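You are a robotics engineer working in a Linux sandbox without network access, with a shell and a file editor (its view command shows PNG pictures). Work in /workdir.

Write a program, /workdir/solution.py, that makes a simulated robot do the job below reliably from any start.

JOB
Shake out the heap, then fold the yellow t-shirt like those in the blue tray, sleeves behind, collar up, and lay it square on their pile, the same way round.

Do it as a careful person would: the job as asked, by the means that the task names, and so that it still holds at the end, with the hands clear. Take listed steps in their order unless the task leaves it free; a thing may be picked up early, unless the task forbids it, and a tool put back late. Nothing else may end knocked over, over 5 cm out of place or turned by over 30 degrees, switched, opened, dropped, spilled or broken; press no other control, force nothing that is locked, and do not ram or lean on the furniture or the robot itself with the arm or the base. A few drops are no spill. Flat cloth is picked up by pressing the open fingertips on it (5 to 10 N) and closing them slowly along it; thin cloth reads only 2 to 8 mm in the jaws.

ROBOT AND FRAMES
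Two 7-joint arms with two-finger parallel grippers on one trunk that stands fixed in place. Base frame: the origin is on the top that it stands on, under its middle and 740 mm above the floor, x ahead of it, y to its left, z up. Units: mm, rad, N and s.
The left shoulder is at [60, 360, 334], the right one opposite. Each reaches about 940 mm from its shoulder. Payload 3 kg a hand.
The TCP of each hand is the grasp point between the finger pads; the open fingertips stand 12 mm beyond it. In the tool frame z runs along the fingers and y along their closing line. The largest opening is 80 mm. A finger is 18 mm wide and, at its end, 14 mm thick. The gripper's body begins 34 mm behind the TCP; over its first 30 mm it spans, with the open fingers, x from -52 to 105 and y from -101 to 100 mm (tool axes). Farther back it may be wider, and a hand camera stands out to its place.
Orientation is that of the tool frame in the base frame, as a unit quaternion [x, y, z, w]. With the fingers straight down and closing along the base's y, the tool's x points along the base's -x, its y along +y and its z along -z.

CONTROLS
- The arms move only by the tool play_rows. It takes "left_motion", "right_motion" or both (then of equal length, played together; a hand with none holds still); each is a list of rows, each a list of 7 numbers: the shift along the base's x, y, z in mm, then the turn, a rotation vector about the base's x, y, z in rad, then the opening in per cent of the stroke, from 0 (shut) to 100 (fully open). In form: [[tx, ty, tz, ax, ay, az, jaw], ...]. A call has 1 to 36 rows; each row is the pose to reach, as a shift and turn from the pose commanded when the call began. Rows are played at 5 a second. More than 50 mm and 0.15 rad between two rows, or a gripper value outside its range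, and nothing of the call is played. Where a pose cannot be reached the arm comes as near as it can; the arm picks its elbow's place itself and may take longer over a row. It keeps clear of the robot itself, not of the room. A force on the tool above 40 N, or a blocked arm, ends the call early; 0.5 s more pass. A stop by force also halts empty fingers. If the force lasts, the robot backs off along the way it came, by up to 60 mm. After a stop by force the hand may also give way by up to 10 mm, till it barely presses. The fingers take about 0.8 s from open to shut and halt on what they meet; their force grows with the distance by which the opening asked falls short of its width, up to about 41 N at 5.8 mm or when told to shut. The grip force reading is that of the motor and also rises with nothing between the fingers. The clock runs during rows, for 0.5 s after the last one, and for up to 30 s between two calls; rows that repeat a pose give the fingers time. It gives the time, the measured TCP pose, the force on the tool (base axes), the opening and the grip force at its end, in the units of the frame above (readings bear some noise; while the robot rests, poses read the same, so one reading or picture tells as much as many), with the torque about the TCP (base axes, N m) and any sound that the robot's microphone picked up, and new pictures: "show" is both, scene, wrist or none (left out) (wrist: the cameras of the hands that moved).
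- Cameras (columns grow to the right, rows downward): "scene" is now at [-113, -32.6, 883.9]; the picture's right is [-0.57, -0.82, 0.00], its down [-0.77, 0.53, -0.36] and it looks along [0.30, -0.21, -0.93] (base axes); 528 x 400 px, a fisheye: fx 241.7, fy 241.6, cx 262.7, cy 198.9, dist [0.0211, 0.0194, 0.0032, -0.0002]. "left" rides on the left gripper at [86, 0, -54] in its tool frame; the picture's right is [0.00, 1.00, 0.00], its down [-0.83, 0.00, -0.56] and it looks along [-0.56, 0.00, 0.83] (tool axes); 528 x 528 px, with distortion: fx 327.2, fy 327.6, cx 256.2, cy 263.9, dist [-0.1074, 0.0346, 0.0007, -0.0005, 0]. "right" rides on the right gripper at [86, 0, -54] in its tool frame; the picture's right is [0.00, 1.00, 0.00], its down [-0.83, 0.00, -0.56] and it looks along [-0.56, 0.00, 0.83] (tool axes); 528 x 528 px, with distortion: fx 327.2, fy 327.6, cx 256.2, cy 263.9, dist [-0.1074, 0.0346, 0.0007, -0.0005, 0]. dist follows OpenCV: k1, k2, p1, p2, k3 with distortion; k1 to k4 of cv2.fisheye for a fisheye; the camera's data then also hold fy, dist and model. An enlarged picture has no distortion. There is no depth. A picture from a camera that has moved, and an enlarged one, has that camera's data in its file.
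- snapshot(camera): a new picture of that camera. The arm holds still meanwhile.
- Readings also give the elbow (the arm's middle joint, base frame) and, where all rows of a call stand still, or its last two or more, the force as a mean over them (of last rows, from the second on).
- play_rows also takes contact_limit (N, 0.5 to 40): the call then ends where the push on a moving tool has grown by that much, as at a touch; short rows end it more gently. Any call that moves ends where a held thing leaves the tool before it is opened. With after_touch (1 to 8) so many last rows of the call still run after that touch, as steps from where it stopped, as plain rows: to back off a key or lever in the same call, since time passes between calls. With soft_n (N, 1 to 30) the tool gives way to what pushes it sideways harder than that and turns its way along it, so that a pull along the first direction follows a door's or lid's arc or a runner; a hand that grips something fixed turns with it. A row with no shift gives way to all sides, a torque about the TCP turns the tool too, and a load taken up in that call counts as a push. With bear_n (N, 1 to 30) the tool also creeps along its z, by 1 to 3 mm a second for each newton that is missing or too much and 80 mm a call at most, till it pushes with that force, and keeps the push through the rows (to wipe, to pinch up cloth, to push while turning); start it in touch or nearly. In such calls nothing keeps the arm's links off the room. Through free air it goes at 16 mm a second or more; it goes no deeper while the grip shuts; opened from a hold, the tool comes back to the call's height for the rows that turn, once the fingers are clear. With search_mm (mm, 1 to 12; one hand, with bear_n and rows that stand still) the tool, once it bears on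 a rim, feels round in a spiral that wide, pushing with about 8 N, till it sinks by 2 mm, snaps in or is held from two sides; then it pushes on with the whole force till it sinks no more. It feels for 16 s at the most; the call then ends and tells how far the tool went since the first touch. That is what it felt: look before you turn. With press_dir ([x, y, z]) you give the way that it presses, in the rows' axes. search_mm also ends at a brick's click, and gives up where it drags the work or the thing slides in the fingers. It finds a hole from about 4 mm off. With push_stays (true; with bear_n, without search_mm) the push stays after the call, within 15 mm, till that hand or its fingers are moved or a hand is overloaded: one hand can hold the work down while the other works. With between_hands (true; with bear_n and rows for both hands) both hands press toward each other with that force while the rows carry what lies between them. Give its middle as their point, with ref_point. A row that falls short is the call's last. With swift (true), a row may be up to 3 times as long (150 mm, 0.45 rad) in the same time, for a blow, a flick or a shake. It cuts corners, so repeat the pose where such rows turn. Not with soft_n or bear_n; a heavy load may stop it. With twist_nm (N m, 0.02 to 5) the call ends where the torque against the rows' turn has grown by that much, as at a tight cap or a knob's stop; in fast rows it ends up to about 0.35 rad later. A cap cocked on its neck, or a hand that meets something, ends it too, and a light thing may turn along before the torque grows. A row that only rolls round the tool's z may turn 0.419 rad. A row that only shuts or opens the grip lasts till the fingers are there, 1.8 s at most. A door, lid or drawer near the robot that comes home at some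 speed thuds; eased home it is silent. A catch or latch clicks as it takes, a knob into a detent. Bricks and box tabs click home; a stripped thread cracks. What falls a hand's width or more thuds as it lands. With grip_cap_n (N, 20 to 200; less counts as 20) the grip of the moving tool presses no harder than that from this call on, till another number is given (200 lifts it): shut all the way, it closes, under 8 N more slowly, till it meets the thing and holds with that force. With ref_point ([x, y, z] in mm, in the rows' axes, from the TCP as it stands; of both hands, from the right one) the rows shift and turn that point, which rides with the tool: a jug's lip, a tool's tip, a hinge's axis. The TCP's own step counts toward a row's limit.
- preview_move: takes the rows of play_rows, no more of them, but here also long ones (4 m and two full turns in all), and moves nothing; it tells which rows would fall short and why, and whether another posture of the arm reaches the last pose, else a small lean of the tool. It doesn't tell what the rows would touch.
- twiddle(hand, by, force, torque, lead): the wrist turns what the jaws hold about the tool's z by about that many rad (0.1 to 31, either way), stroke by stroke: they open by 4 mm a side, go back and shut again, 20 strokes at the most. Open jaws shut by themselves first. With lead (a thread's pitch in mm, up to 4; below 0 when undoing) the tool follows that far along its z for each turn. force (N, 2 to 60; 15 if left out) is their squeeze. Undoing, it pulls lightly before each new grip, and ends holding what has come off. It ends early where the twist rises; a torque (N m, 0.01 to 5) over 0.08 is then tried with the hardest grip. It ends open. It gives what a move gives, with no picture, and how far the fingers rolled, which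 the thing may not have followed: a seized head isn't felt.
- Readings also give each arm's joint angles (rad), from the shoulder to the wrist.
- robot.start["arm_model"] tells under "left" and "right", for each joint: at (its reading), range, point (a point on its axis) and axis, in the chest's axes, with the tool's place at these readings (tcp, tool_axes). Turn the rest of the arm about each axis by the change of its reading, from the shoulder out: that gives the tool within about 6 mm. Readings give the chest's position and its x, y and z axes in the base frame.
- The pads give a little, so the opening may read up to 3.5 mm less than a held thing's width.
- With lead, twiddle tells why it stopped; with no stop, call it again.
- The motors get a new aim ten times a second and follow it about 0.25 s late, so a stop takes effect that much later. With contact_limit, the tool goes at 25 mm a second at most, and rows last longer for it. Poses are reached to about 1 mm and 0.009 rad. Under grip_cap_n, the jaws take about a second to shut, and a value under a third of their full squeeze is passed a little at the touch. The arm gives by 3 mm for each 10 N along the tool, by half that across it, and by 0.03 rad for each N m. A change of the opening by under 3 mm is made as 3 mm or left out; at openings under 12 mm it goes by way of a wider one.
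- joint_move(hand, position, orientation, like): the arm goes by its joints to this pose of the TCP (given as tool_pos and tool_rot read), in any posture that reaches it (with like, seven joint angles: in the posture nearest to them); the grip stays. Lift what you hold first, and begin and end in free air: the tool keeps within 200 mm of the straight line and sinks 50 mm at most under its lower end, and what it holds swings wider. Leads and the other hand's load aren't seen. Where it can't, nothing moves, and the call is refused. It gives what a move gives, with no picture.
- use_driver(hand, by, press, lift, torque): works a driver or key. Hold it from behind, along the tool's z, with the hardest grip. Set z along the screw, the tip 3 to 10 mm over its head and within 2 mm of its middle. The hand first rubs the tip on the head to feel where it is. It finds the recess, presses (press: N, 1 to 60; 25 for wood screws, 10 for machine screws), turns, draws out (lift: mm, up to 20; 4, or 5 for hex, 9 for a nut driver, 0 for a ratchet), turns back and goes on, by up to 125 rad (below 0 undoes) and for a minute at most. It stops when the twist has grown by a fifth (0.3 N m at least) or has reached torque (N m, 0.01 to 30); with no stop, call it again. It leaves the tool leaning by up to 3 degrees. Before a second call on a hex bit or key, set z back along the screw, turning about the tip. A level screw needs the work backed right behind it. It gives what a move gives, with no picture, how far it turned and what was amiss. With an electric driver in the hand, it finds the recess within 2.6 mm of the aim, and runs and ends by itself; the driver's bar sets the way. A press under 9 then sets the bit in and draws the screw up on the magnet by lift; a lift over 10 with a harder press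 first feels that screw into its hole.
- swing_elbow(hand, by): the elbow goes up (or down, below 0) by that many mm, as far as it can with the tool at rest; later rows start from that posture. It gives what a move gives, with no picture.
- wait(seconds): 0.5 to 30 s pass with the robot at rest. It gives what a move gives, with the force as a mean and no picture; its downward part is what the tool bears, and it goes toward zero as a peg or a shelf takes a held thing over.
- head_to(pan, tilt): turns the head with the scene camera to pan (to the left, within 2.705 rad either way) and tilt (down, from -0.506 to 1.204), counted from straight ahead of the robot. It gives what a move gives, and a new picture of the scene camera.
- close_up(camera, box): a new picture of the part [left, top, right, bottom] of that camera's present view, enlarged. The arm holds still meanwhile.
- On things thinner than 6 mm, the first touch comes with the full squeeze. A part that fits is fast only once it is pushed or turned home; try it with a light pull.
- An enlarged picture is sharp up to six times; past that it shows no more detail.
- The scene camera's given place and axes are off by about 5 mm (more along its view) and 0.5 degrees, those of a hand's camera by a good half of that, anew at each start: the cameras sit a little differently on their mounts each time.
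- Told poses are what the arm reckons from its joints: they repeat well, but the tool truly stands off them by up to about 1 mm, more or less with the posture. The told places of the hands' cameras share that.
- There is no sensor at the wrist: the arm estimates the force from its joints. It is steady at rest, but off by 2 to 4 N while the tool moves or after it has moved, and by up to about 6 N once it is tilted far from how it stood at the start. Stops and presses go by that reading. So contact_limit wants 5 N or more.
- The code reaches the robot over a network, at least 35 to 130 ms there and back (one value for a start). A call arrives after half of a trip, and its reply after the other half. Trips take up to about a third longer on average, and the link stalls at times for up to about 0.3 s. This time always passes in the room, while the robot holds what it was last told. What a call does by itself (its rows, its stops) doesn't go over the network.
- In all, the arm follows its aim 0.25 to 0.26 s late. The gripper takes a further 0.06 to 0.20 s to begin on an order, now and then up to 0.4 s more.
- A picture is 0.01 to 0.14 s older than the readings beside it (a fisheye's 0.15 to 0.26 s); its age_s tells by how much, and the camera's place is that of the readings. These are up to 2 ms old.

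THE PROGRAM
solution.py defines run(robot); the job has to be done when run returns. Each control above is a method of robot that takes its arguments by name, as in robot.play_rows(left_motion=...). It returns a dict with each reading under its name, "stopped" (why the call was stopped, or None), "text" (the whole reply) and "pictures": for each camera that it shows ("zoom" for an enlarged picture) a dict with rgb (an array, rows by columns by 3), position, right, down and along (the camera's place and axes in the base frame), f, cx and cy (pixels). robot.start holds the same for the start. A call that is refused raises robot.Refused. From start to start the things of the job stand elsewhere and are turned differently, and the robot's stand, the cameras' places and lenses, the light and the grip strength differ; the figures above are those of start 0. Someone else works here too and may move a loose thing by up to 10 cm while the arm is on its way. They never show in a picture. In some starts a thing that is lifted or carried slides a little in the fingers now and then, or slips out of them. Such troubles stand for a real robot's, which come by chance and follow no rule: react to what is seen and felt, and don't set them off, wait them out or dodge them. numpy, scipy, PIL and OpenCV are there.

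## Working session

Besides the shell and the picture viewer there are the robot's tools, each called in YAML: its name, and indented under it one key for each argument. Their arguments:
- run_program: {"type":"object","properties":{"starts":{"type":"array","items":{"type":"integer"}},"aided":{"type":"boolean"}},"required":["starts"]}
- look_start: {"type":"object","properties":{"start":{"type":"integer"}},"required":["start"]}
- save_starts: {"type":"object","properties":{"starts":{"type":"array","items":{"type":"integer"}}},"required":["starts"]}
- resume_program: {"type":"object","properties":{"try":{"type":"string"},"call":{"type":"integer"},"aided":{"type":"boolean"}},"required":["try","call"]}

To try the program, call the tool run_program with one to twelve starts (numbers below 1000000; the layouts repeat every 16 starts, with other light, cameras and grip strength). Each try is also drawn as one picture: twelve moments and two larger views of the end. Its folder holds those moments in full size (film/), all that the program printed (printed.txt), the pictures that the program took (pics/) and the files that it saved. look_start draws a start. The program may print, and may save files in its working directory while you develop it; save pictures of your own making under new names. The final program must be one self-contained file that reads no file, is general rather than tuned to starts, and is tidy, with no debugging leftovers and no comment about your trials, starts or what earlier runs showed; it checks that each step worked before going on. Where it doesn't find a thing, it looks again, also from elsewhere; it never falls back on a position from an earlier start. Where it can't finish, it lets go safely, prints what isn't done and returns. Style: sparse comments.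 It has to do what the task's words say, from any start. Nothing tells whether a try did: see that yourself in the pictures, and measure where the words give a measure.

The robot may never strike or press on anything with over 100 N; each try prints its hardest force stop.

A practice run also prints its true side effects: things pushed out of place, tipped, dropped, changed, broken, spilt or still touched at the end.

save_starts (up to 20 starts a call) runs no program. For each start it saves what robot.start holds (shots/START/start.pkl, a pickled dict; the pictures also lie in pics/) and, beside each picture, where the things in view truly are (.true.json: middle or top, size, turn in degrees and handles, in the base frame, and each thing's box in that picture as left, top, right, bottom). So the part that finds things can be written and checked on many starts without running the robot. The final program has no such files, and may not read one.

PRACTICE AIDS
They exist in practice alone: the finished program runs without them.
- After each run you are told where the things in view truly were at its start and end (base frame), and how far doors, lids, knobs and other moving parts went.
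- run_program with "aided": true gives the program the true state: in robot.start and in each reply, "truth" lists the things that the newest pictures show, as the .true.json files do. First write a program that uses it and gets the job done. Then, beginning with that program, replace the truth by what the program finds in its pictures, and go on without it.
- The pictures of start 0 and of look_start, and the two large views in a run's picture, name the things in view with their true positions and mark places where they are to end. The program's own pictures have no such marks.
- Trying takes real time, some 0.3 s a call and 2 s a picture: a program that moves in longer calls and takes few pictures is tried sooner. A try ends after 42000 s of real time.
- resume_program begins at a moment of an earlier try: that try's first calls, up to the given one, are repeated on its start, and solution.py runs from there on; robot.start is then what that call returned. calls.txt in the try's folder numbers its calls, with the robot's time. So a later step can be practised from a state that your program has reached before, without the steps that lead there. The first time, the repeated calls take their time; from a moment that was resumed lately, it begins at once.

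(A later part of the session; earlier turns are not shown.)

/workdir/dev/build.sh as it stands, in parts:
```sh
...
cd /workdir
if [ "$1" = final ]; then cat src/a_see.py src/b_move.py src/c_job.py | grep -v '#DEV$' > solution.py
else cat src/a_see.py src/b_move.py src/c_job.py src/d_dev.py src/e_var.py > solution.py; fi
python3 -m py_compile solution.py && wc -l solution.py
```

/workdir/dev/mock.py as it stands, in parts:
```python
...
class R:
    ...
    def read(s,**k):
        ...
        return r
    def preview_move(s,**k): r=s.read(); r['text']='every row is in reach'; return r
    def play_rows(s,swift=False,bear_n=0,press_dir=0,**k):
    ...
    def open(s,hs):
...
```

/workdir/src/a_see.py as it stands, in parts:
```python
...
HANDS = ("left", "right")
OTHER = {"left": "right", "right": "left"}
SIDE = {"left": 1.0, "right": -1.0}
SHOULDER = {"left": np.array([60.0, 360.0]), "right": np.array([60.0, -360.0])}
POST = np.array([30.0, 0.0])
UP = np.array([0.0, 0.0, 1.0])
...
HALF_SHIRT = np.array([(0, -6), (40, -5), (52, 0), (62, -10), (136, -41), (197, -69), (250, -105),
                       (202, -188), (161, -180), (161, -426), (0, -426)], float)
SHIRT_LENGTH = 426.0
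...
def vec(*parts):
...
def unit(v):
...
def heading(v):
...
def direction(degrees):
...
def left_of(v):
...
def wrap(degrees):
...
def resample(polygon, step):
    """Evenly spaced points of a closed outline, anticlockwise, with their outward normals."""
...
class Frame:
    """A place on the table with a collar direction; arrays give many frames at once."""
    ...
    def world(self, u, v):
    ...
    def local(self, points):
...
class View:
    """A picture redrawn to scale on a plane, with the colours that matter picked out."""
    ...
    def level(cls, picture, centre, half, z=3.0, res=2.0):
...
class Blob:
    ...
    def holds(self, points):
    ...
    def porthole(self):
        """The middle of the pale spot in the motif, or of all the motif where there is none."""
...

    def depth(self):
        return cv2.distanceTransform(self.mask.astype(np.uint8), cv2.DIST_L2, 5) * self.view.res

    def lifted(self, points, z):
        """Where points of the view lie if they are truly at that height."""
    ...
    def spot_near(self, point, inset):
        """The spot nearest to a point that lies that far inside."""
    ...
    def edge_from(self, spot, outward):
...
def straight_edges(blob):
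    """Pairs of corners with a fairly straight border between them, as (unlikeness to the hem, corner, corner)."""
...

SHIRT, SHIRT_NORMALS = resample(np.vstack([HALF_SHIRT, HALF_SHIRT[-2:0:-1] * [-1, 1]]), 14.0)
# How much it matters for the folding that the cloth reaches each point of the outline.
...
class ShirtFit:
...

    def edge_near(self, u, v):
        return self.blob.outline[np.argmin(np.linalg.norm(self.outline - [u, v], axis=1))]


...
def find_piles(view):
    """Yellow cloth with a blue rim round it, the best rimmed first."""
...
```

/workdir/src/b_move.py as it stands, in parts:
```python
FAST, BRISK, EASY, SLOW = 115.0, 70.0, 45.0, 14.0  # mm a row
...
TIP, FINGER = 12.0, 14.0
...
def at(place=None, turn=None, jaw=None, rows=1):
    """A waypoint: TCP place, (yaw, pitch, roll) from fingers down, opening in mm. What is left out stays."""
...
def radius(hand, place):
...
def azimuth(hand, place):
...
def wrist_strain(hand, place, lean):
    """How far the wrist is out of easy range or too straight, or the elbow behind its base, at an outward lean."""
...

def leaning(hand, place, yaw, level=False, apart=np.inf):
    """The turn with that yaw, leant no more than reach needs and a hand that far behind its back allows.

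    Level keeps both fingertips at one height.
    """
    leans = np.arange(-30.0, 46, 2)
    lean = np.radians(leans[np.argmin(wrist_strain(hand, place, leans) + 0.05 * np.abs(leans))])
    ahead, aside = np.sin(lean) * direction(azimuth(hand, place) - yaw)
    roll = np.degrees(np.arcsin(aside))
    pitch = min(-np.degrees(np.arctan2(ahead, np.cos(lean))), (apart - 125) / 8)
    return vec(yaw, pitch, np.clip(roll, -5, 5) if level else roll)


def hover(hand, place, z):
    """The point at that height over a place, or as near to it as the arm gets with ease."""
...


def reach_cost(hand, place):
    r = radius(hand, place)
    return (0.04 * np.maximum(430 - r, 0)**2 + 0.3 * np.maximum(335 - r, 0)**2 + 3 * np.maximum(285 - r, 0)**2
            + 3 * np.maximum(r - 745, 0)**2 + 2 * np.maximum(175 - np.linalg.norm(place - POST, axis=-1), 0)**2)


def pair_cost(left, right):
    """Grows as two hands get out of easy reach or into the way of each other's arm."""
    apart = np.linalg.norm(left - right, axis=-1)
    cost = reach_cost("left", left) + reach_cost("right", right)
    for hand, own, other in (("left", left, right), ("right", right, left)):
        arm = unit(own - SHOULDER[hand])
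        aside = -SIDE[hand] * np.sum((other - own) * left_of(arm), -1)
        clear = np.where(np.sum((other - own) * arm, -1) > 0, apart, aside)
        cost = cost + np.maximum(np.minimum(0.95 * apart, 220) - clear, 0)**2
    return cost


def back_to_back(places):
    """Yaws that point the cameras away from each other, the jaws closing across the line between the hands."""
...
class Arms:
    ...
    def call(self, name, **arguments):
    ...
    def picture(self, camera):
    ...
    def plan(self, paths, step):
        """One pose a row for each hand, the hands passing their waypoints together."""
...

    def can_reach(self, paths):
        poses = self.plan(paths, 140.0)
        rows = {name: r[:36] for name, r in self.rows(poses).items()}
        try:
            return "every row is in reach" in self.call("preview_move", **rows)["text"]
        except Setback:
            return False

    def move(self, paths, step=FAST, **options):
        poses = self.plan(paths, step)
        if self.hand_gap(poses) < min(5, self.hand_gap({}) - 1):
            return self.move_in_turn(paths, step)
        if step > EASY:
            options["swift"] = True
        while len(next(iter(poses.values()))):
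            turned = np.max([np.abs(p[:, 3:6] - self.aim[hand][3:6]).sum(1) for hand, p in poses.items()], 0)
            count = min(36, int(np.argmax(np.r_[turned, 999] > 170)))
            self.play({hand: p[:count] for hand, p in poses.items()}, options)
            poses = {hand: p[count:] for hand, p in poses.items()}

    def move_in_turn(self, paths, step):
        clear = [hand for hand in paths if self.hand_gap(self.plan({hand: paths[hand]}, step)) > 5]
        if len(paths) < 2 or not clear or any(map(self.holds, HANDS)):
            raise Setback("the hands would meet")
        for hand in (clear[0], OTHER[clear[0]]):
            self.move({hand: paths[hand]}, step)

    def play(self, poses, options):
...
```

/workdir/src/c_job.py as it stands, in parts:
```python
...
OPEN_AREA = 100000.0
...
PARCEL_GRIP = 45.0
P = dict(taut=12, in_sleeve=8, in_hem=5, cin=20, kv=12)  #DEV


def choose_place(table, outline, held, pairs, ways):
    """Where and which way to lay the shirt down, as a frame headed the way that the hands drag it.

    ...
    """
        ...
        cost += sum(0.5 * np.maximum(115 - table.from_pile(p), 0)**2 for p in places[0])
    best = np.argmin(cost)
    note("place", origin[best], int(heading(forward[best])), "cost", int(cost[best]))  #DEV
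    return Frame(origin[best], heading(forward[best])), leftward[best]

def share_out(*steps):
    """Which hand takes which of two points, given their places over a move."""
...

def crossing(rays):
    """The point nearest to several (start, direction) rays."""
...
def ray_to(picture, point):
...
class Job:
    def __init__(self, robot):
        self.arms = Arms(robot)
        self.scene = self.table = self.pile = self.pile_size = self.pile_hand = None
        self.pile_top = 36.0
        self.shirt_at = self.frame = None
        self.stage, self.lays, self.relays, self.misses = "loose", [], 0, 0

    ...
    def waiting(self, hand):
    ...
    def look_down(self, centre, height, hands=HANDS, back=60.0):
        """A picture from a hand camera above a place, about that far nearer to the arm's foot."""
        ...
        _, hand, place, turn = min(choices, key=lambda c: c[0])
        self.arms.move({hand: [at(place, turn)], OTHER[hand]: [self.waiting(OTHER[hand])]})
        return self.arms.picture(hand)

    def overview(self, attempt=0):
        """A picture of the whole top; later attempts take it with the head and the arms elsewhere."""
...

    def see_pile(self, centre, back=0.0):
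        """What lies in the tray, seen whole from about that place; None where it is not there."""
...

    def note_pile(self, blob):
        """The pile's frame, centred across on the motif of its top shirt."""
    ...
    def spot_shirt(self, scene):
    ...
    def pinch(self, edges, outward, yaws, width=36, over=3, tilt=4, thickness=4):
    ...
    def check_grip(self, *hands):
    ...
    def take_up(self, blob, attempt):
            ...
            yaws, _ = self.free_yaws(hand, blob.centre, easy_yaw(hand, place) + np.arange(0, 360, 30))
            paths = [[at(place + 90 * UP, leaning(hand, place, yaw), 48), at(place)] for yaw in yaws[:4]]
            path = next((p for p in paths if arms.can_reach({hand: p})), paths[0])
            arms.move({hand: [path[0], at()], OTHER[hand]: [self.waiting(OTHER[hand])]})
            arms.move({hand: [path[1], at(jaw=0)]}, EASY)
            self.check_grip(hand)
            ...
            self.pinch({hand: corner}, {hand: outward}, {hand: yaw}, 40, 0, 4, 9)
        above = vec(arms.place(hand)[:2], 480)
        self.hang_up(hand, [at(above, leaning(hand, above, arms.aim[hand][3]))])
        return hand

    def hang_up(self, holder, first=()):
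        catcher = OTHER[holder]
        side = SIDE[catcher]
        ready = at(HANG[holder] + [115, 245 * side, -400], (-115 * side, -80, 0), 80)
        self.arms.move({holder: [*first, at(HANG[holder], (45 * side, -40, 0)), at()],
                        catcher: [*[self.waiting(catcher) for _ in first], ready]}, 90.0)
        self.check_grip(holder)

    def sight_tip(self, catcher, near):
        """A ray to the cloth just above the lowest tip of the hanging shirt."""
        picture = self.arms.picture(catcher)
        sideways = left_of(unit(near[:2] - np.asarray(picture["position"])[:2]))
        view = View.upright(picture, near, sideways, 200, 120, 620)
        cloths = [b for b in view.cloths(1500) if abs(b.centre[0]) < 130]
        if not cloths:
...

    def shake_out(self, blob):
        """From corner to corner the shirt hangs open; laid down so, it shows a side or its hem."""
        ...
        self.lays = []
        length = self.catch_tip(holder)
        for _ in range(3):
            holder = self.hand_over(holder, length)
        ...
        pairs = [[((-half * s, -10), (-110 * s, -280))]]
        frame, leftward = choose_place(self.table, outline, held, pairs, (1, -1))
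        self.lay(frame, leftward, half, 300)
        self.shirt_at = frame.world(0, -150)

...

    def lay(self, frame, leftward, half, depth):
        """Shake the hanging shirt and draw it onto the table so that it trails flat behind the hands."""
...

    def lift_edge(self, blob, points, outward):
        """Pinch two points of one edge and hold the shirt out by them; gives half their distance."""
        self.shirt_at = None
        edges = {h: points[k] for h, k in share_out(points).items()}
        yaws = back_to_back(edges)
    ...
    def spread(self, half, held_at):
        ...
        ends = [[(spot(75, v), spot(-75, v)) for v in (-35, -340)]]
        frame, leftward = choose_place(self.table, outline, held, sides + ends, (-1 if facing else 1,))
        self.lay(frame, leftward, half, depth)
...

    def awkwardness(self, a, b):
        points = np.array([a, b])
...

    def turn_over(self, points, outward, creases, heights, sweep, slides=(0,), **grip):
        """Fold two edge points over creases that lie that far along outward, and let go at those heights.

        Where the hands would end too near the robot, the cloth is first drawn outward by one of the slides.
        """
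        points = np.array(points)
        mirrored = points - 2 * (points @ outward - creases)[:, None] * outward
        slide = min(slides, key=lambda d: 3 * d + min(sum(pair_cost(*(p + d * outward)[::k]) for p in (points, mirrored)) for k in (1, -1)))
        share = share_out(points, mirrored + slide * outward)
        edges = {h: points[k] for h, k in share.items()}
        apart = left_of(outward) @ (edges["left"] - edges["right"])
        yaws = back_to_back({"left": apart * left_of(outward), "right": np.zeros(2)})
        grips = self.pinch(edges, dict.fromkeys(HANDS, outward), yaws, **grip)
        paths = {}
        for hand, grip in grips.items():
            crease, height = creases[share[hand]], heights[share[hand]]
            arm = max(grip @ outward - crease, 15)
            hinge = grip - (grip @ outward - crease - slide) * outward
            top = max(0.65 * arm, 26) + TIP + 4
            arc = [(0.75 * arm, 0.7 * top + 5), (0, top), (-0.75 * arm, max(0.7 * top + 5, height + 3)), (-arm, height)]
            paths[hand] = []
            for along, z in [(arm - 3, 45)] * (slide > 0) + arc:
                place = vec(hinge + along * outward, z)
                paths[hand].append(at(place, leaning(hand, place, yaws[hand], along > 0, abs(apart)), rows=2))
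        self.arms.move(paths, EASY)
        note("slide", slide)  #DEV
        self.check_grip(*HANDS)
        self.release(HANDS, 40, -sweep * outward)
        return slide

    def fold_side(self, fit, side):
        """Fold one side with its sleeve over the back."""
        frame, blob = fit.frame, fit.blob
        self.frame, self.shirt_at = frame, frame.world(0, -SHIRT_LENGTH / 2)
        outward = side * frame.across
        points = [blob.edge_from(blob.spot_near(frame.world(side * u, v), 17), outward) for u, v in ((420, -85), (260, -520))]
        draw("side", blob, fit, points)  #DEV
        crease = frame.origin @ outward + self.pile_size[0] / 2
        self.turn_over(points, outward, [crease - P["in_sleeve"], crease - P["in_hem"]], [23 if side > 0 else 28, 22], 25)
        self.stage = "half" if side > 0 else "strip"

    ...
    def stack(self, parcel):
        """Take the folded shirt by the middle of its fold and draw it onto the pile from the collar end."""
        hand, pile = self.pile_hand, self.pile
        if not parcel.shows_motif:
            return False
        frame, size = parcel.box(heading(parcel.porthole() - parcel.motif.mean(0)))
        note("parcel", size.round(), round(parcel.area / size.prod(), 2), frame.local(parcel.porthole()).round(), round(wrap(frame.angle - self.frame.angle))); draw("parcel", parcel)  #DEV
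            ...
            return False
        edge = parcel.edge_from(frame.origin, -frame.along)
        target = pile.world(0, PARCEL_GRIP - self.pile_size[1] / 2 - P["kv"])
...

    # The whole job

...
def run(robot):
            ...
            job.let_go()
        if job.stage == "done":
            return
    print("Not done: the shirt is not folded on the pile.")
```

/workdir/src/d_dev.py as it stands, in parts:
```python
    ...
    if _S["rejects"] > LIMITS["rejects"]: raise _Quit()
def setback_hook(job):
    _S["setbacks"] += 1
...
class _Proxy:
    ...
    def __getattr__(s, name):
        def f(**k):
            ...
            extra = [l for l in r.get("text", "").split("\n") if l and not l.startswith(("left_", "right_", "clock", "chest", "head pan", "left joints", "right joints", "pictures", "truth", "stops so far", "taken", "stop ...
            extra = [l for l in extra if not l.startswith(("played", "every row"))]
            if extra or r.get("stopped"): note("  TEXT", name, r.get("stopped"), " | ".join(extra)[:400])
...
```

```bash
cd /workdir && cp -r src src_019 && python3 - <<'EOF'
import re
def sub(path, old, new, count=1):
    s = open(path).read()
    assert s.count(old) >= 1, (path, old[:60])
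    open(path, 'w').write(s.replace(old, new, count))
def between(path, start, end, new):
    s = open(path).read()
    i = s.index(start); j = s.index(end, i) if end else len(s)
    open(path, 'w').write(s[:i] + new + s[j:])
A, B, C = 'src/a_see.py', 'src/b_move.py', 'src/c_job.py'

between(A, 'SHIRT, SHIRT_NORMALS = ', '    def edge_near', '''SHIRT, SHIRT_NORMALS = resample(np.vstack([HALF_SHIRT, HALF_SHIRT[-2:0:-1] * [-1, 1]]), 9.0)
# How much it matters for the folding that the cloth reaches each point of the outline.
SHIRT_WEIGHTS = np.select([np.abs(SHIRT[:, 0]) < 100, np.abs(SHIRT[:, 0]) > 166, SHIRT[:, 1] > -200, SHIRT[:, 1] < -385],
                          [np.where(SHIRT[:, 1] > -200, 1.0, 0.7), 0.0, 0.45, 0.4], 0.8)
YOKE = (np.abs(SHIRT[:, 0]) < 165) & (SHIRT[:, 1] > -80)


class ShirtFit:
    """The flat shirt's outline, slid from the best of some guessed frames onto the borders of a blob."""

    def __init__(self, blob, guesses, weights=0.25 + SHIRT_WEIGHTS, sigmas=(24, 18, 14, 12, 10, 9, 8, 8)):
        self.blob = blob
        outline, tree = blob.outline, cKDTree(blob.outline)
        origin, angle = np.array([g.origin for g in guesses]), np.array([g.angle for g in guesses])
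        for sigma in sigmas:
            frames = Frame(origin[:, None], angle[:, None])
            points = frames.world(SHIRT[:, :1], SHIRT[:, 1:])
            facing = frames.world(SHIRT_NORMALS[:, :1], SHIRT_NORMALS[:, 1:]) - frames.origin
            distance, nearest = tree.query(points)
            normal = blob.normals[nearest]
            close = np.exp(-0.5 * (distance / sigma)**2) * (np.sum(facing * normal, -1) > 0.6)
            lever = np.sum(left_of(points - frames.origin) * normal, -1) / 200
            rows = np.concatenate([normal, lever[..., None]], -1)
            miss = np.sum((outline[nearest] - points) * normal, -1)
            system = np.einsum("sp,spi,spj->sij", close * weights, rows, rows) + 0.3 * np.eye(3)
            step = np.linalg.solve(system, np.einsum("sp,spi->si", close * weights * miss, rows)[..., None])[..., 0]
            origin, angle = origin + step[:, :2], angle + np.degrees(step[:, 2] / 200)
        best = np.argmax(close @ weights)
        self.frame = Frame(origin[best], angle[best])
        self.outline = self.frame.local(outline)
        self.match, self.yoke_match = close[best] @ weights / weights.sum(), close[best, YOKE].mean()
        self.shortfalls = distance[best] * ~blob.holds(points[best]) * SHIRT_WEIGHTS
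        self.sleeves = min(np.max(side * self.outline[:, 0]) for side in (1, -1))

    @classmethod
    def whole(cls, blob, edges):
        box, _ = blob.box()
        middles = [Frame(box.origin, box.angle + turn) for turn in range(0, 360, 90)]
        hems = [Frame((a + b) / 2, heading(b - a) + 90) for _, a, b in edges[:3]]
        return cls(blob, [Frame(f.world(0, SHIRT_LENGTH * (0.5 if f in middles else 1)), f.angle) for f in middles + hems])

    @classmethod
    def yoke(cls, blob):
        """The fit of collar and shoulders alone, tried all round the blob."""
        angles = heading(np.roll(blob.outline, -35, 0) - np.roll(blob.outline, 35, 0)) - 90
        guesses = [Frame(point + 6 * direction(angle), angle) for point, angle in zip(blob.outline[::5], angles[::5])]
        return cls(blob, guesses, np.where(YOKE, 1.0, 0.3) * (SHIRT[:, 1] > -230), (16, 12, 10, 8, 7, 6, 5, 5))

''')

between(B, 'def leaning(', 'def hover(', '''def leaning(hand, place, yaw, level=False, apart=np.inf):
    """The turn with that yaw, leant no more than reach needs, and away from a hand that far ahead of it.

    Level keeps both fingertips at one height and the camera off the table.
    """
    leans = np.arange(-30.0, 46, 2)
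    lean = np.radians(leans[np.argmin(wrist_strain(hand, place, leans) + 0.05 * np.abs(leans))])
    ahead, aside = np.sin(lean) * direction(azimuth(hand, place) - yaw)
    roll = np.degrees(np.arcsin(aside))
    pitch = min(-np.degrees(np.arctan2(ahead, np.cos(lean))), max((apart - 205) / 5, -14))
    return vec(yaw, max(pitch, -16), np.clip(roll, -5, 5)) if level else vec(yaw, pitch, roll)


''')
between(B, 'def reach_cost(', '    for hand, own, other in', '''def reach_cost(hand, place):
    r = radius(hand, place)
    arm, post = unit(place - SHOULDER[hand]), POST - SHOULDER[hand]
    past_post = np.linalg.norm(post - np.clip(arm @ post, 0, r)[..., None] * arm, axis=-1)
    return (0.04 * np.maximum(430 - r, 0)**2 + 0.3 * np.maximum(335 - r, 0)**2 + 3 * np.maximum(285 - r, 0)**2
            + 2 * np.maximum(175 - np.linalg.norm(place - POST, axis=-1), 0)**2 + 2 * np.maximum(150 - past_post, 0)**2
            + 3 * np.maximum(r - 745, 0)**2)


def pair_cost(left, right):
    """Grows as two hands get out of easy reach or into the way of each other's arm."""
    apart = np.linalg.norm(left - right, axis=-1)
    lean = unit(left - right) * np.clip(0.6 * (205 - apart), 0, 40)[..., None]
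    cost = reach_cost("left", left + lean) + reach_cost("right", right - lean)
''')
between(B, '    def can_reach(', '    def move(self', '''    def can_reach(self, paths):
        poses = self.plan(paths, 140.0)
        rows = {name: r[:36] for name, r in self.rows(poses).items()}
        try:
            return "every row is in reach" in self.call("preview_move", **rows)["text"]
        except Setback:
            return False

    def pick(self, choices):
        """The first of some (paths, ...) that the arms can follow, or the very first where none passes."""
        for k, choice in enumerate(choices):
            if self.can_reach(choice[0]):
                note("pick", k)  #DEV
                return choice
        note("pick NONE of", len(choices))  #DEV
        return choices[0]

    def untwist(self, hand):
        """Over many moves the upper arm drifts round; turn it back with the tool at rest."""
        joints, place = self.state[hand + "_joint angles"], self.place(hand)
        if abs(joints[2]) > 0.3:
            base, wrist = SIDE[hand] * np.radians([-azimuth(hand, place), self.aim[hand][3] - azimuth(hand, place)])
            with suppress(Setback):
                self.call("joint_move", hand=hand, position=place.tolist(), orientation=self.turn(hand).as_quat().tolist(),
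                          like=[float(q) for q in (base, 0, 0, joints[3], 0, joints[5], wrist)])

''')

between(C, 'P = dict(', 'def choose_place', 'P = dict(taut=12, in_sleeve=3, in_hem=0, cin=20, kv=12)  #DEV\n\n\n')
sub(C, '"""Where and which way to lay the shirt down, as a frame headed the way that the hands drag it.', '"""The best places to lay the shirt down: frames headed the way that the hands drag it, and their left.')
between(C, '    best = np.argmin(cost)\n', 'def share_out', '''    places = []
    for _ in range(6):
        best = np.argmin(cost)
        note("place", origin[best], int(heading(forward[best])), "cost", int(cost[best])) if not places else 0  #DEV
        places.append((Frame(origin[best], heading(forward[best])), leftward[best]))
        cost[np.linalg.norm(np.c_[origin - origin[best], 150 * (forward - forward[best])], axis=1) < 50] = np.inf
    return places


''')
between(C, 'def share_out', 'def crossing', '''def share_out(a, b):
    """Which hand takes which of two points."""
    return dict(zip(HANDS, (a, b) if pair_cost(a, b) <= pair_cost(b, a) else (b, a)))


''')
sub(C, '''        self.pile_top = 36.0
        self.shirt_at = self.frame = None
        self.stage, self.lays, self.relays, self.misses = "loose", [], 0, 0''', '''        self.pile_top = 36.0
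        self.shirt_at = self.frame = self.porthole = None
        self.stage, self.lays, self.relays, self.misses, self.stackings = "loose", [], 0, 0, 0''')
sub(C, '''        self.arms.move({hand: [at(place, turn)], OTHER[hand]: [self.waiting(OTHER[hand])]})
        return self.arms.picture(hand)''', '''        self.arms.move({hand: [at(place, turn)], OTHER[hand]: [self.waiting(OTHER[hand])]})
        for each in HANDS:
            self.arms.untwist(each)
        return self.arms.picture(hand)''')
between(C, '    def see_pile(', '    def note_pile', '''    def pile_in(self, picture, centre):
        keep("pile", picture)  #DEV
        piles = find_piles(View.level(picture, centre, (320, 320), self.pile_top - 12, 1.5))
        return piles[0] if piles else None

    def see_pile(self, centre):
        """What lies in the tray, seen whole from above it; None where it is not there."""
        for _ in range(3):
            pile = self.pile_in(self.look_down(centre, 430, [self.pile_hand], 0), centre)
            if pile is None or pile.whole and pile.shows_motif and np.linalg.norm(pile.centre - centre) < 45:
                return pile
            centre = pile.centre
        return None

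    def motif_height(self, pile):
        """The height of the motif on a pile just seen, from a second view a step aside."""
        arms, hand = self.arms, self.pile_hand
        aside = left_of(direction(arms.aim[hand][3]))
        arms.move({hand: [at(arms.place(hand) - vec(150 * aside * np.sign(aside[1] * arms.place(hand)[1]), 0)), at()]}, BRISK)
        other = self.pile_in(arms.picture(hand), pile.centre)
        if other is None or not other.shows_motif:
            return None
        return crossing([ray_to(p.view.picture, vec(p.porthole(), p.view.origin[2])) for p in (pile, other)])[2]

    def measure_pile(self, centre):
        self.pile_hand = min(HANDS, key=lambda h: radius(h, centre))
        pile = self.see_pile(centre)
        height = pile and self.motif_height(pile)
        note("top", height)  #DEV
        if height is None or not 10 < height < 150:
            return False
        self.pile_top = height
        self.note_pile(self.pile_in(pile.view.picture, pile.centre) or pile)
        return True

''')
sub(C, '''            paths = [[at(place + 90 * UP, leaning(hand, place, yaw), 48), at(place)] for yaw in yaws[:4]]
            path = next((p for p in paths if arms.can_reach({hand: p})), paths[0])
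            arms.move({hand: [path[0], at()], OTHER[hand]: [self.waiting(OTHER[hand])]})
            arms.move({hand: [path[1], at(jaw=0)]}, EASY)''', '''            turns = [leaning(hand, place, yaw) for yaw in yaws[:4]]
            _, turn = arms.pick([({hand: [at(place + 90 * UP, turn), at(place)]}, turn) for turn in turns])
            arms.move({hand: [at(place + 90 * UP, turn, 48), at()], OTHER[hand]: [self.waiting(OTHER[hand])]})
            arms.move({hand: [at(place), at(jaw=0)]}, EASY)''')
sub(C, '''        above = vec(arms.place(hand)[:2], 480)
        self.hang_up(hand, [at(above, leaning(hand, above, arms.aim[hand][3]))])
        return hand
''', '''        return hand

    def take_off_pile(self):
        """Pinch up the shirt that lies badly on the pile."""
        arms, hand, spot = self.arms, self.pile_hand, self.pile.origin
        place = vec(spot, self.pile_top + 70)
        turn = leaning(hand, place, self.free_yaws(hand, spot, self.pile.angle + np.arange(0, 360, 90))[0][0], level=True)
        arms.move({hand: [at(place + 90 * UP, turn, 50), at(place)]}, EASY)
        with suppress(ForceStop):
            arms.move({hand: [at(place - 62 * UP)]}, SLOW, contact_limit=5)
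        with suppress(ForceStop):
            arms.move({hand: [at(rows=3), at(jaw=8, rows=6)]}, EASY, bear_n=6, press_dir=[0, 0, -1])
        arms.move({hand: [at(arms.place(hand) + 2 * UP, jaw=0), at(arms.place(hand) + 10 * UP, rows=2)]}, EASY)
        self.check_grip(hand)
        return hand
''')
between(C, '    def shake_out(', '        length = self.catch_tip(holder)\n', '''    def shake_out(self, holder):
        """From corner to corner the shirt hangs open; laid down so, it shows a side or its hem."""
        self.stage, self.shirt_at, self.lays = "loose", None, []
        above = vec(self.arms.place(holder)[:2], 500)
        self.hang_up(holder, [at(above, leaning(holder, above, self.arms.aim[holder][3]))])
''')
sub(C, '''        frame, leftward = choose_place(self.table, outline, held, pairs, (1, -1))
        self.lay(frame, leftward, half, 300)
        self.shirt_at = frame.world(0, -150)''', '''        self.shirt_at = self.lay(choose_place(self.table, outline, held, pairs, (1, -1)), half, 300).world(0, -150)''')
between(C, '    def lay(self', '    def lift_edge', '''    def lay(self, places, half, depth):
        """Shake the hanging shirt and draw it onto the table so that it trails flat behind the hands."""
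        choices = []
        for frame, leftward in places:
            ends = {h: frame.origin + half * SIDE[h] * leftward for h in HANDS}
            yaws, paths = back_to_back(ends), {h: [] for h in HANDS}
            for hand, (behind, z) in product(HANDS, ((depth + 20, depth + 90), (depth + 40, depth + 35), (depth - 40, depth - 35), (0, 24))):
                place = vec(ends[hand] - behind * frame.along, z)
                paths[hand].append(at(place, leaning(hand, place, yaws[hand], z < 100, 2 * half)))
            choices.append((paths, frame))
        paths, frame = self.arms.pick(choices)
        self.arms.move({h: paths[h][:1] for h in HANDS}, BRISK)
        self.shake(frame.along)
        self.arms.move({h: paths[h][1:] for h in HANDS}, EASY)
        self.check_grip(*HANDS)
        self.release(HANDS, 44)
        self.free_fingers()
        return frame

''')
sub(C, "edges = {h: points[k] for h, k in share_out(points).items()}", "edges = share_out(*points)")
between(C, '        frame, leftward = choose_place(self.table, outline, held, sides + ends', '    def awkwardness', '''        places = choose_place(self.table, outline, held, sides + ends, (-1 if facing else 1,))
        self.shirt_at = self.lay(places, half, depth).world(*spot(0, -SHIRT_LENGTH / 2))

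    def lay_by(self, part, blob, points):
        """Held by its shoulders or hem the shirt trails flat; held by a side, it comes to show one of them."""
        outward = -left_of(unit(points[1] - points[0]))
        if part != "shoulders":
            points = [blob.edge_from(blob.spot_near(corner, 16), outward) for corner in points]
        half = self.lift_edge(blob, points, outward)
        if part != "side":
            return self.spread(half, -70 if part == "shoulders" else 28 - SHIRT_LENGTH)
        outline = [(s * (half + u), v, weight) for s in (1, -1) for u, v, weight in ((20, 20, 2), (60, -150, 1), (30, -310, 2), (0, -420, 0.3))]
        held = [((half, v), (-half, v)) for v in (0, -440)]
        pairs = [[((s * half, -10), (s * half, -290))] for s in (1, -1)]
        self.shirt_at = self.lay(choose_place(self.table, outline, held, pairs, (1, -1)), half, 410).world(0, -200)

    def open_up(self, blob):
        """Take the step that brings a loose shirt nearer to lying flat; once it does, begin to fold it."""
        edges = straight_edges(blob) if blob.area > 42000 else []
        fit = ShirtFit.whole(blob, edges) if blob.area > OPEN_AREA else None
        yoke = ShirtFit.yoke(blob)
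        note("shirt area", int(blob.area), blob.shows_motif, fit and "match %.2f short %.0f sleeves %.0f" % (fit.match, fit.shortfalls.max(), fit.sleeves), "yoke %.2f/%.2f" % (yoke.match, yoke.yoke_match), ["%.1f/%d" % (c, np.linalg.norm(a - b)) for c, a, b in edges[:2]]); draw("state", blob, fit)  #DEV
        last = self.lays[-1] if self.lays else None
        if fit and last in ("hem", "shoulders") and not blob.shows_motif and self.misses < 2:
            ease = min(self.relays, 4)
            if fit.shortfalls.max() < 13 + 2 * ease and fit.sleeves > 180 - 4 * ease:
                return self.fold_side(fit, 1)
            self.relays += 1
        grips = [(2 + cost, "hem", a, b) if cost < (4.5 if fit else 2.0) else (4 + cost, "side", a, b) for cost, a, b in edges]
        if yoke.match > 0.6 and yoke.yoke_match > 0.7:
            grips.append((0, "shoulders", yoke.edge_near(145, -45), yoke.edge_near(-145, -45)))
        grips = [(cost + self.awkwardness(a, b) + (part == last) * (4 if part == "side" else 12), part, a, b) for cost, part, a, b in grips]
        grips = sorted((g for g in grips if g[0] < 22), key=lambda g: g[0])[max(self.misses - 1, 0):]
        note("grips", ["%s %.1f" % (g[1], g[0]) for g in grips[:4]])  #DEV
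        if not grips or len(self.lays) >= 8:
            self.shirt_at = None
            return self.shake_out(self.take_up(blob, self.misses + len(self.lays)))
        _, part, *points = grips[0]
        self.lay_by(part, blob, points)
        self.lays.append(part)
        note("laid", part)  #DEV

''')
between(C, '    def turn_over(', '    def fold_side', '''    def turn_over(self, points, outward, creases, heights, sweep, slides=(0,), **grip):
        """Fold two edge points over creases that lie that far along outward, and let go at those heights.

        Where the hands would end too near the robot, the cloth is first drawn outward by one of the slides.
        """
        points, apart = np.array(points), left_of(outward) @ (points[0] - points[1])
        mirrored = points - 2 * (points @ outward - creases)[:, None] * outward

        def arcs(grips, share, yaws, slide):
            paths = {hand: [] for hand in HANDS}
            for hand, k in zip(HANDS, share):
                arm = max(grips[hand] @ outward - creases[k], 15)
                hinge = grips[hand] - (grips[hand] @ outward - creases[k] - slide) * outward
                top = max(0.65 * arm, 26) + TIP + 4
                arc = [(0.75 * arm, 0.7 * top + 5), (0, top), (-0.75 * arm, max(0.7 * top + 5, heights[k] + 3)), (-arm, heights[k])]
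                for along, z in [(arm - 3, 45)] * (slide > 0) + arc:
                    place = vec(hinge + along * outward, z)
                    paths[hand].append(at(place, leaning(hand, place, yaws[hand], along > 0 or z < 50, abs(apart)), rows=2))
            return paths

        def effort(choice):
            share, slide = choice
            return 3 * slide + sum(pair_cost(*p[share]) for p in (points, points + slide * outward, mirrored + slide * outward))

        choices = []
        for share, slide in sorted(product(([0, 1], [1, 0]), slides), key=effort)[:8]:
            yaws = back_to_back({"left": (share[1] - share[0]) * apart * left_of(outward), "right": np.zeros(2)})
            spots = dict(zip(HANDS, points[share] - 20 * outward))
            paths = arcs(spots, share, yaws, slide)
            for hand, spot in spots.items():
                paths[hand][:0] = [at(vec(spot, z), leaning(hand, vec(spot, TIP), yaws[hand], True, abs(apart))) for z in (110, TIP)]
            choices.append((paths, share, yaws, slide))
        _, share, yaws, slide = self.arms.pick(choices)
        note("slide", slide, "effort", int(effort((share, slide))))  #DEV
        grips = self.pinch(dict(zip(HANDS, points[share])), dict.fromkeys(HANDS, outward), yaws, **grip)
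        self.arms.move(arcs(grips, share, yaws, slide), EASY)
        self.check_grip(*HANDS)
        self.release(HANDS, 40, -sweep * outward)
        return slide

''')
between(C, '        edge = parcel.edge_from(frame.origin, -frame.along)', '    # The whole job', '''        self.porthole = frame.local(parcel.porthole())
        edge = parcel.edge_from(frame.origin, -frame.along)
        source = Frame(edge + PARCEL_GRIP * frame.along, frame.angle)
        target = Frame(pile.world(0, PARCEL_GRIP - size[1] / 2 - P["kv"]), pile.angle)
        choices = []
        for hand, yaw in product(HANDS, frame.angle + np.array([90, -90])):
            (pick,), (cost,) = self.free_yaws(hand, edge, [yaw])
            (put,), (more,) = self.free_yaws(hand, target.origin, [yaw + pile.angle - frame.angle])
            cost += more + 0.1 * abs(put - pick) + 0.02 * (reach_cost(hand, edge) + reach_cost(hand, target.origin))
            path = [at(vec(edge, z), leaning(hand, vec(edge, TIP), pick, level=True)) for z in (110, TIP)]
            path += self.carry_path(hand, source, pick, target, put)
            choices.append(({hand: path, OTHER[hand]: [self.waiting(OTHER[hand])]}, hand, pick, put, cost))
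        _, hand, pick, put, cost = self.arms.pick(sorted(choices, key=lambda c: c[-1]))
        note("carry", hand, int(cost), edge.round(), target.origin.round(), int(pick), int(put))  #DEV
        grip = self.pinch({hand: edge}, {hand: -frame.along}, {hand: pick}, PARCEL_GRIP + 3, 3, 18, 12)[hand]
        self.shirt_at, self.stage = None, "stacked"
        self.stackings += 1
        path = self.carry_path(hand, Frame(grip, frame.angle), pick, target, put)
        for part, step in ((path[:1], 30.0), (path[1:4], EASY), (path[4:], 30.0)):
            self.arms.move({hand: part}, step)
            self.check_grip(hand)
            peek(self, "carry", point=self.arms.place(hand) * [1, 1, 0.5], half=220) if len(part) > 1 else 0  #DEV
        opened = path[-1][:3] - vec(PARCEL_GRIP / 2 * target.along, 0)
        self.arms.move({hand: [at(opened, jaw=PARCEL_GRIP + 13, rows=5), at(), at(hover(hand, opened, self.pile_top + 130))]}, EASY)
        return True

    def carry_path(self, hand, source, pick, target, put):
        """Trailing over the top ahead of the tray opens the pleat that hanging from one hand makes."""
        top, depth = self.pile_top, self.pile_size[1] - PARCEL_GRIP - 5
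        high = top + depth + 65
        start = depth + max(range(80, 141, 10), key=lambda d: d + 2 * min(radius(hand, target.world(0, depth + d)), 305))
        lift = [(0.1 * depth, 0.4 * depth + TIP), (0.55 * depth, depth + TIP), (0.7 * depth, high + 20)]
        draw_on = [(start, high), (start, depth + 35), (start - 45, depth - 10), (depth + 10, top + 91), (100, top + 91), (18, top + 72), (0, top + 42)]
        path = []
        for frame, yaw, marks in ((source, pick, lift), (target, put, draw_on)):
            for behind, z in marks:
                place = vec(frame.world(0, behind), z)
                path.append(at(place, leaning(hand, place, yaw, level=z < top + 77)))
        return path

    def lies_square(self):
        """Whether the pile has grown by a shirt that lies within its edges, the same way round."""
        blob = self.see_pile(self.pile.origin)
        height = blob and self.motif_height(blob)
        note("final height", height, truth_final()); draw("final", blob, marks=[self.pile.world(u * 94, v * 114) for u in (1, -1) for v in (1, -1)])  #DEV
        if height is None or not 5 < height - self.pile_top < 50:
            return False
        outline = self.pile.local(blob.lifted(blob.outline, self.pile_top))
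        middle, size = (outline.min(0) + outline.max(0)) / 2, np.ptp(outline, axis=0)
        off = self.pile.local(blob.lifted(blob.porthole(), height)) - middle - self.porthole
        skew = wrap(blob.motif_heading() - self.pile.angle)
        note("FINAL middle", middle.round(), "grown", (size - self.pile_size).round(), "off", off.round(), "skew", round(skew))  #DEV
        return np.all(size - self.pile_size < 26) and np.all(np.abs(off) < 18) and abs(skew) < 12

    def check_stack(self):
        square = self.lies_square()
        self.arms.move({h: [self.waiting(h)] for h in HANDS})
        peek(self, "final", point=vec(self.pile.origin, 40), half=170); note("square", square); square or final_hook(self)  #DEV
        self.shirt_at = self.spot_shirt(self.overview())
        if self.shirt_at is not None:
            self.stage, self.lays = "loose", ["fold"]
        elif square:
            self.stage = "done"
        elif self.stackings < 4 and self.misses < 3:
            self.shake_out(self.take_off_pile())
        else:
            self.stage = "crooked"

''')
sub(C, "hand, pile = self.pile_hand, self.pile\n        if not parcel", "pile = self.pile\n        if not parcel")
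sub(C, "frame, size = parcel.box(heading(parcel.porthole() - parcel.motif.mean(0)))", "frame, size = parcel.box(parcel.motif_heading())")
sub(C, '''        if job.stage == "done":
            return
''', '''        if job.stage == "done":
            return
        if job.stage == "crooked":
            print("Not done: the shirt does not lie square on the pile.")
            return
''')
sub(A, '''    def depth(self):''', '''    def motif_heading(self):
        """Which way the motif points: along its length, to the end with the pale spot."""
        middle = self.motif.mean(0)
        axis = np.linalg.eigh(np.cov(self.motif.T))[1][:, 1]
        return heading(axis * np.sign(axis @ (self.porthole() - middle) + 1e-9))

    def depth(self):''')
sub('src/d_dev.py', 'def setback_hook', '''def final_hook(job):
    _S["finals"] = _S.get("finals", 0) + 1
    if _S["finals"] > LIMITS.get("finals", 9): raise _Quit()
def setback_hook''')
sub('src/d_dev.py', 'if not l.startswith(("played", "every row"))]', 'if not l.startswith(("played", "every row")) and "hardest press" not in l]')
sub('dev/mock.py', "    def preview_move(", "    def joint_move(s,hand,like,**k): s.arm[hand].q=np.array(like); s.arm[hand].move(s.p[hand],s.R[hand].as_matrix(),False); s.arm[hand].move(s.p[hand],s.R[hand].as_matrix(),False); s.t+=2; return s.read()\n    def preview_move(")
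EOF
dev/build.sh && grep -h "hardest press" runs/019_start1[78]/log.txt | head -3; cat dev/pile_test.py | head -30; ls runs/019_start17
```

```text
1410 solution.py
from ld import *
ims=[]
for s in (17,18,19,20,21,39,24,25,42,28,45,46):
    c=np.array(TRAY[s%16][:2],float); rays=[]; t=''
    fs=sorted(glob.glob(f'/workdir/runs/019_start{s}/k*_pile.pkl')); fs=[f for f in fs if int(os.path.basename(f)[1:4])<12]
    for f in fs[-2:] if s!=39 else fs[::len(fs)-1]:
        p=load(f); b=S.find_piles(S.View.level(p,c,(320,320),46,1.5))[0]; q=b.porthole()
        v=S.View.level(p,q,(30,30),46,.5); im=bgr(v); dot(im,v,q,r=1); ims.append(im); rays.append(S.ray_to(p,S.vec(q,46)))
        F=S.Frame(c,TRAY[s%16][2]+90); t+=' port %s yaw %d'%(F.local(q).round(),S.heading(np.array(p['right'])))
    b=S.find_piles(S.View.level(p,c,(320,320),26,1.5))[0]; fr,sz=S.collar_frame(b)
    print(s,'top %.1f'%S.crossing(rays)[2],t,'size',sz.round(),F.local(fr.origin).round(),round(S.wrap(fr.angle-F.angle),1))
sheet(ims,12)
calls.txt
d01_state.png
d02_hang.png
d03_hang.png
d04_held.png
d05_state.png
d06_edge.png
d07_held.png
d08_state.png
d09_edge.png
d10_held.png
d11_state.png
d12_edge.png
d13_held.png
d14_state.png
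d15_edge.png
d16_held.png
d17_state.png
d18_edge.png
d19_held.png
d20_state.png
d21_edge.png
d22_held.png
d23_state.png
d24_edge.png
d25_held.png
d26_state.png
d27_hang.png
d28_hang.png
d29_held.png
d30_state.png
d31_edge.png
film
film.png
k004_pile.pkl
k007_pile.pkl
k007_scene.pkl
k009_shirt.pkl
k033_snag.pkl
k034_snag.pkl
k036_shirt.pkl
k046_snag.pkl
k047_snag.pkl
k049_shirt.pkl
k059_snag.pkl
k060_snag.pkl
k062_shirt.pkl
k072_snag.pkl
k073_snag.pkl
k075_shirt.pkl
k085_snag.pkl
k086_snag.pkl
k088_shirt.pkl
k098_snag.pkl
k099_snag.pkl
k101_shirt.pkl
k111_snag.pkl
k112_snag.pkl
k114_shirt.pkl
k124_snag.pkl
k125_snag.pkl
k127_shirt.pkl
k151_snag.pkl
k152_snag.pkl
k158_shirt.pkl
log.txt
pics
printed.txt
solution.py
```

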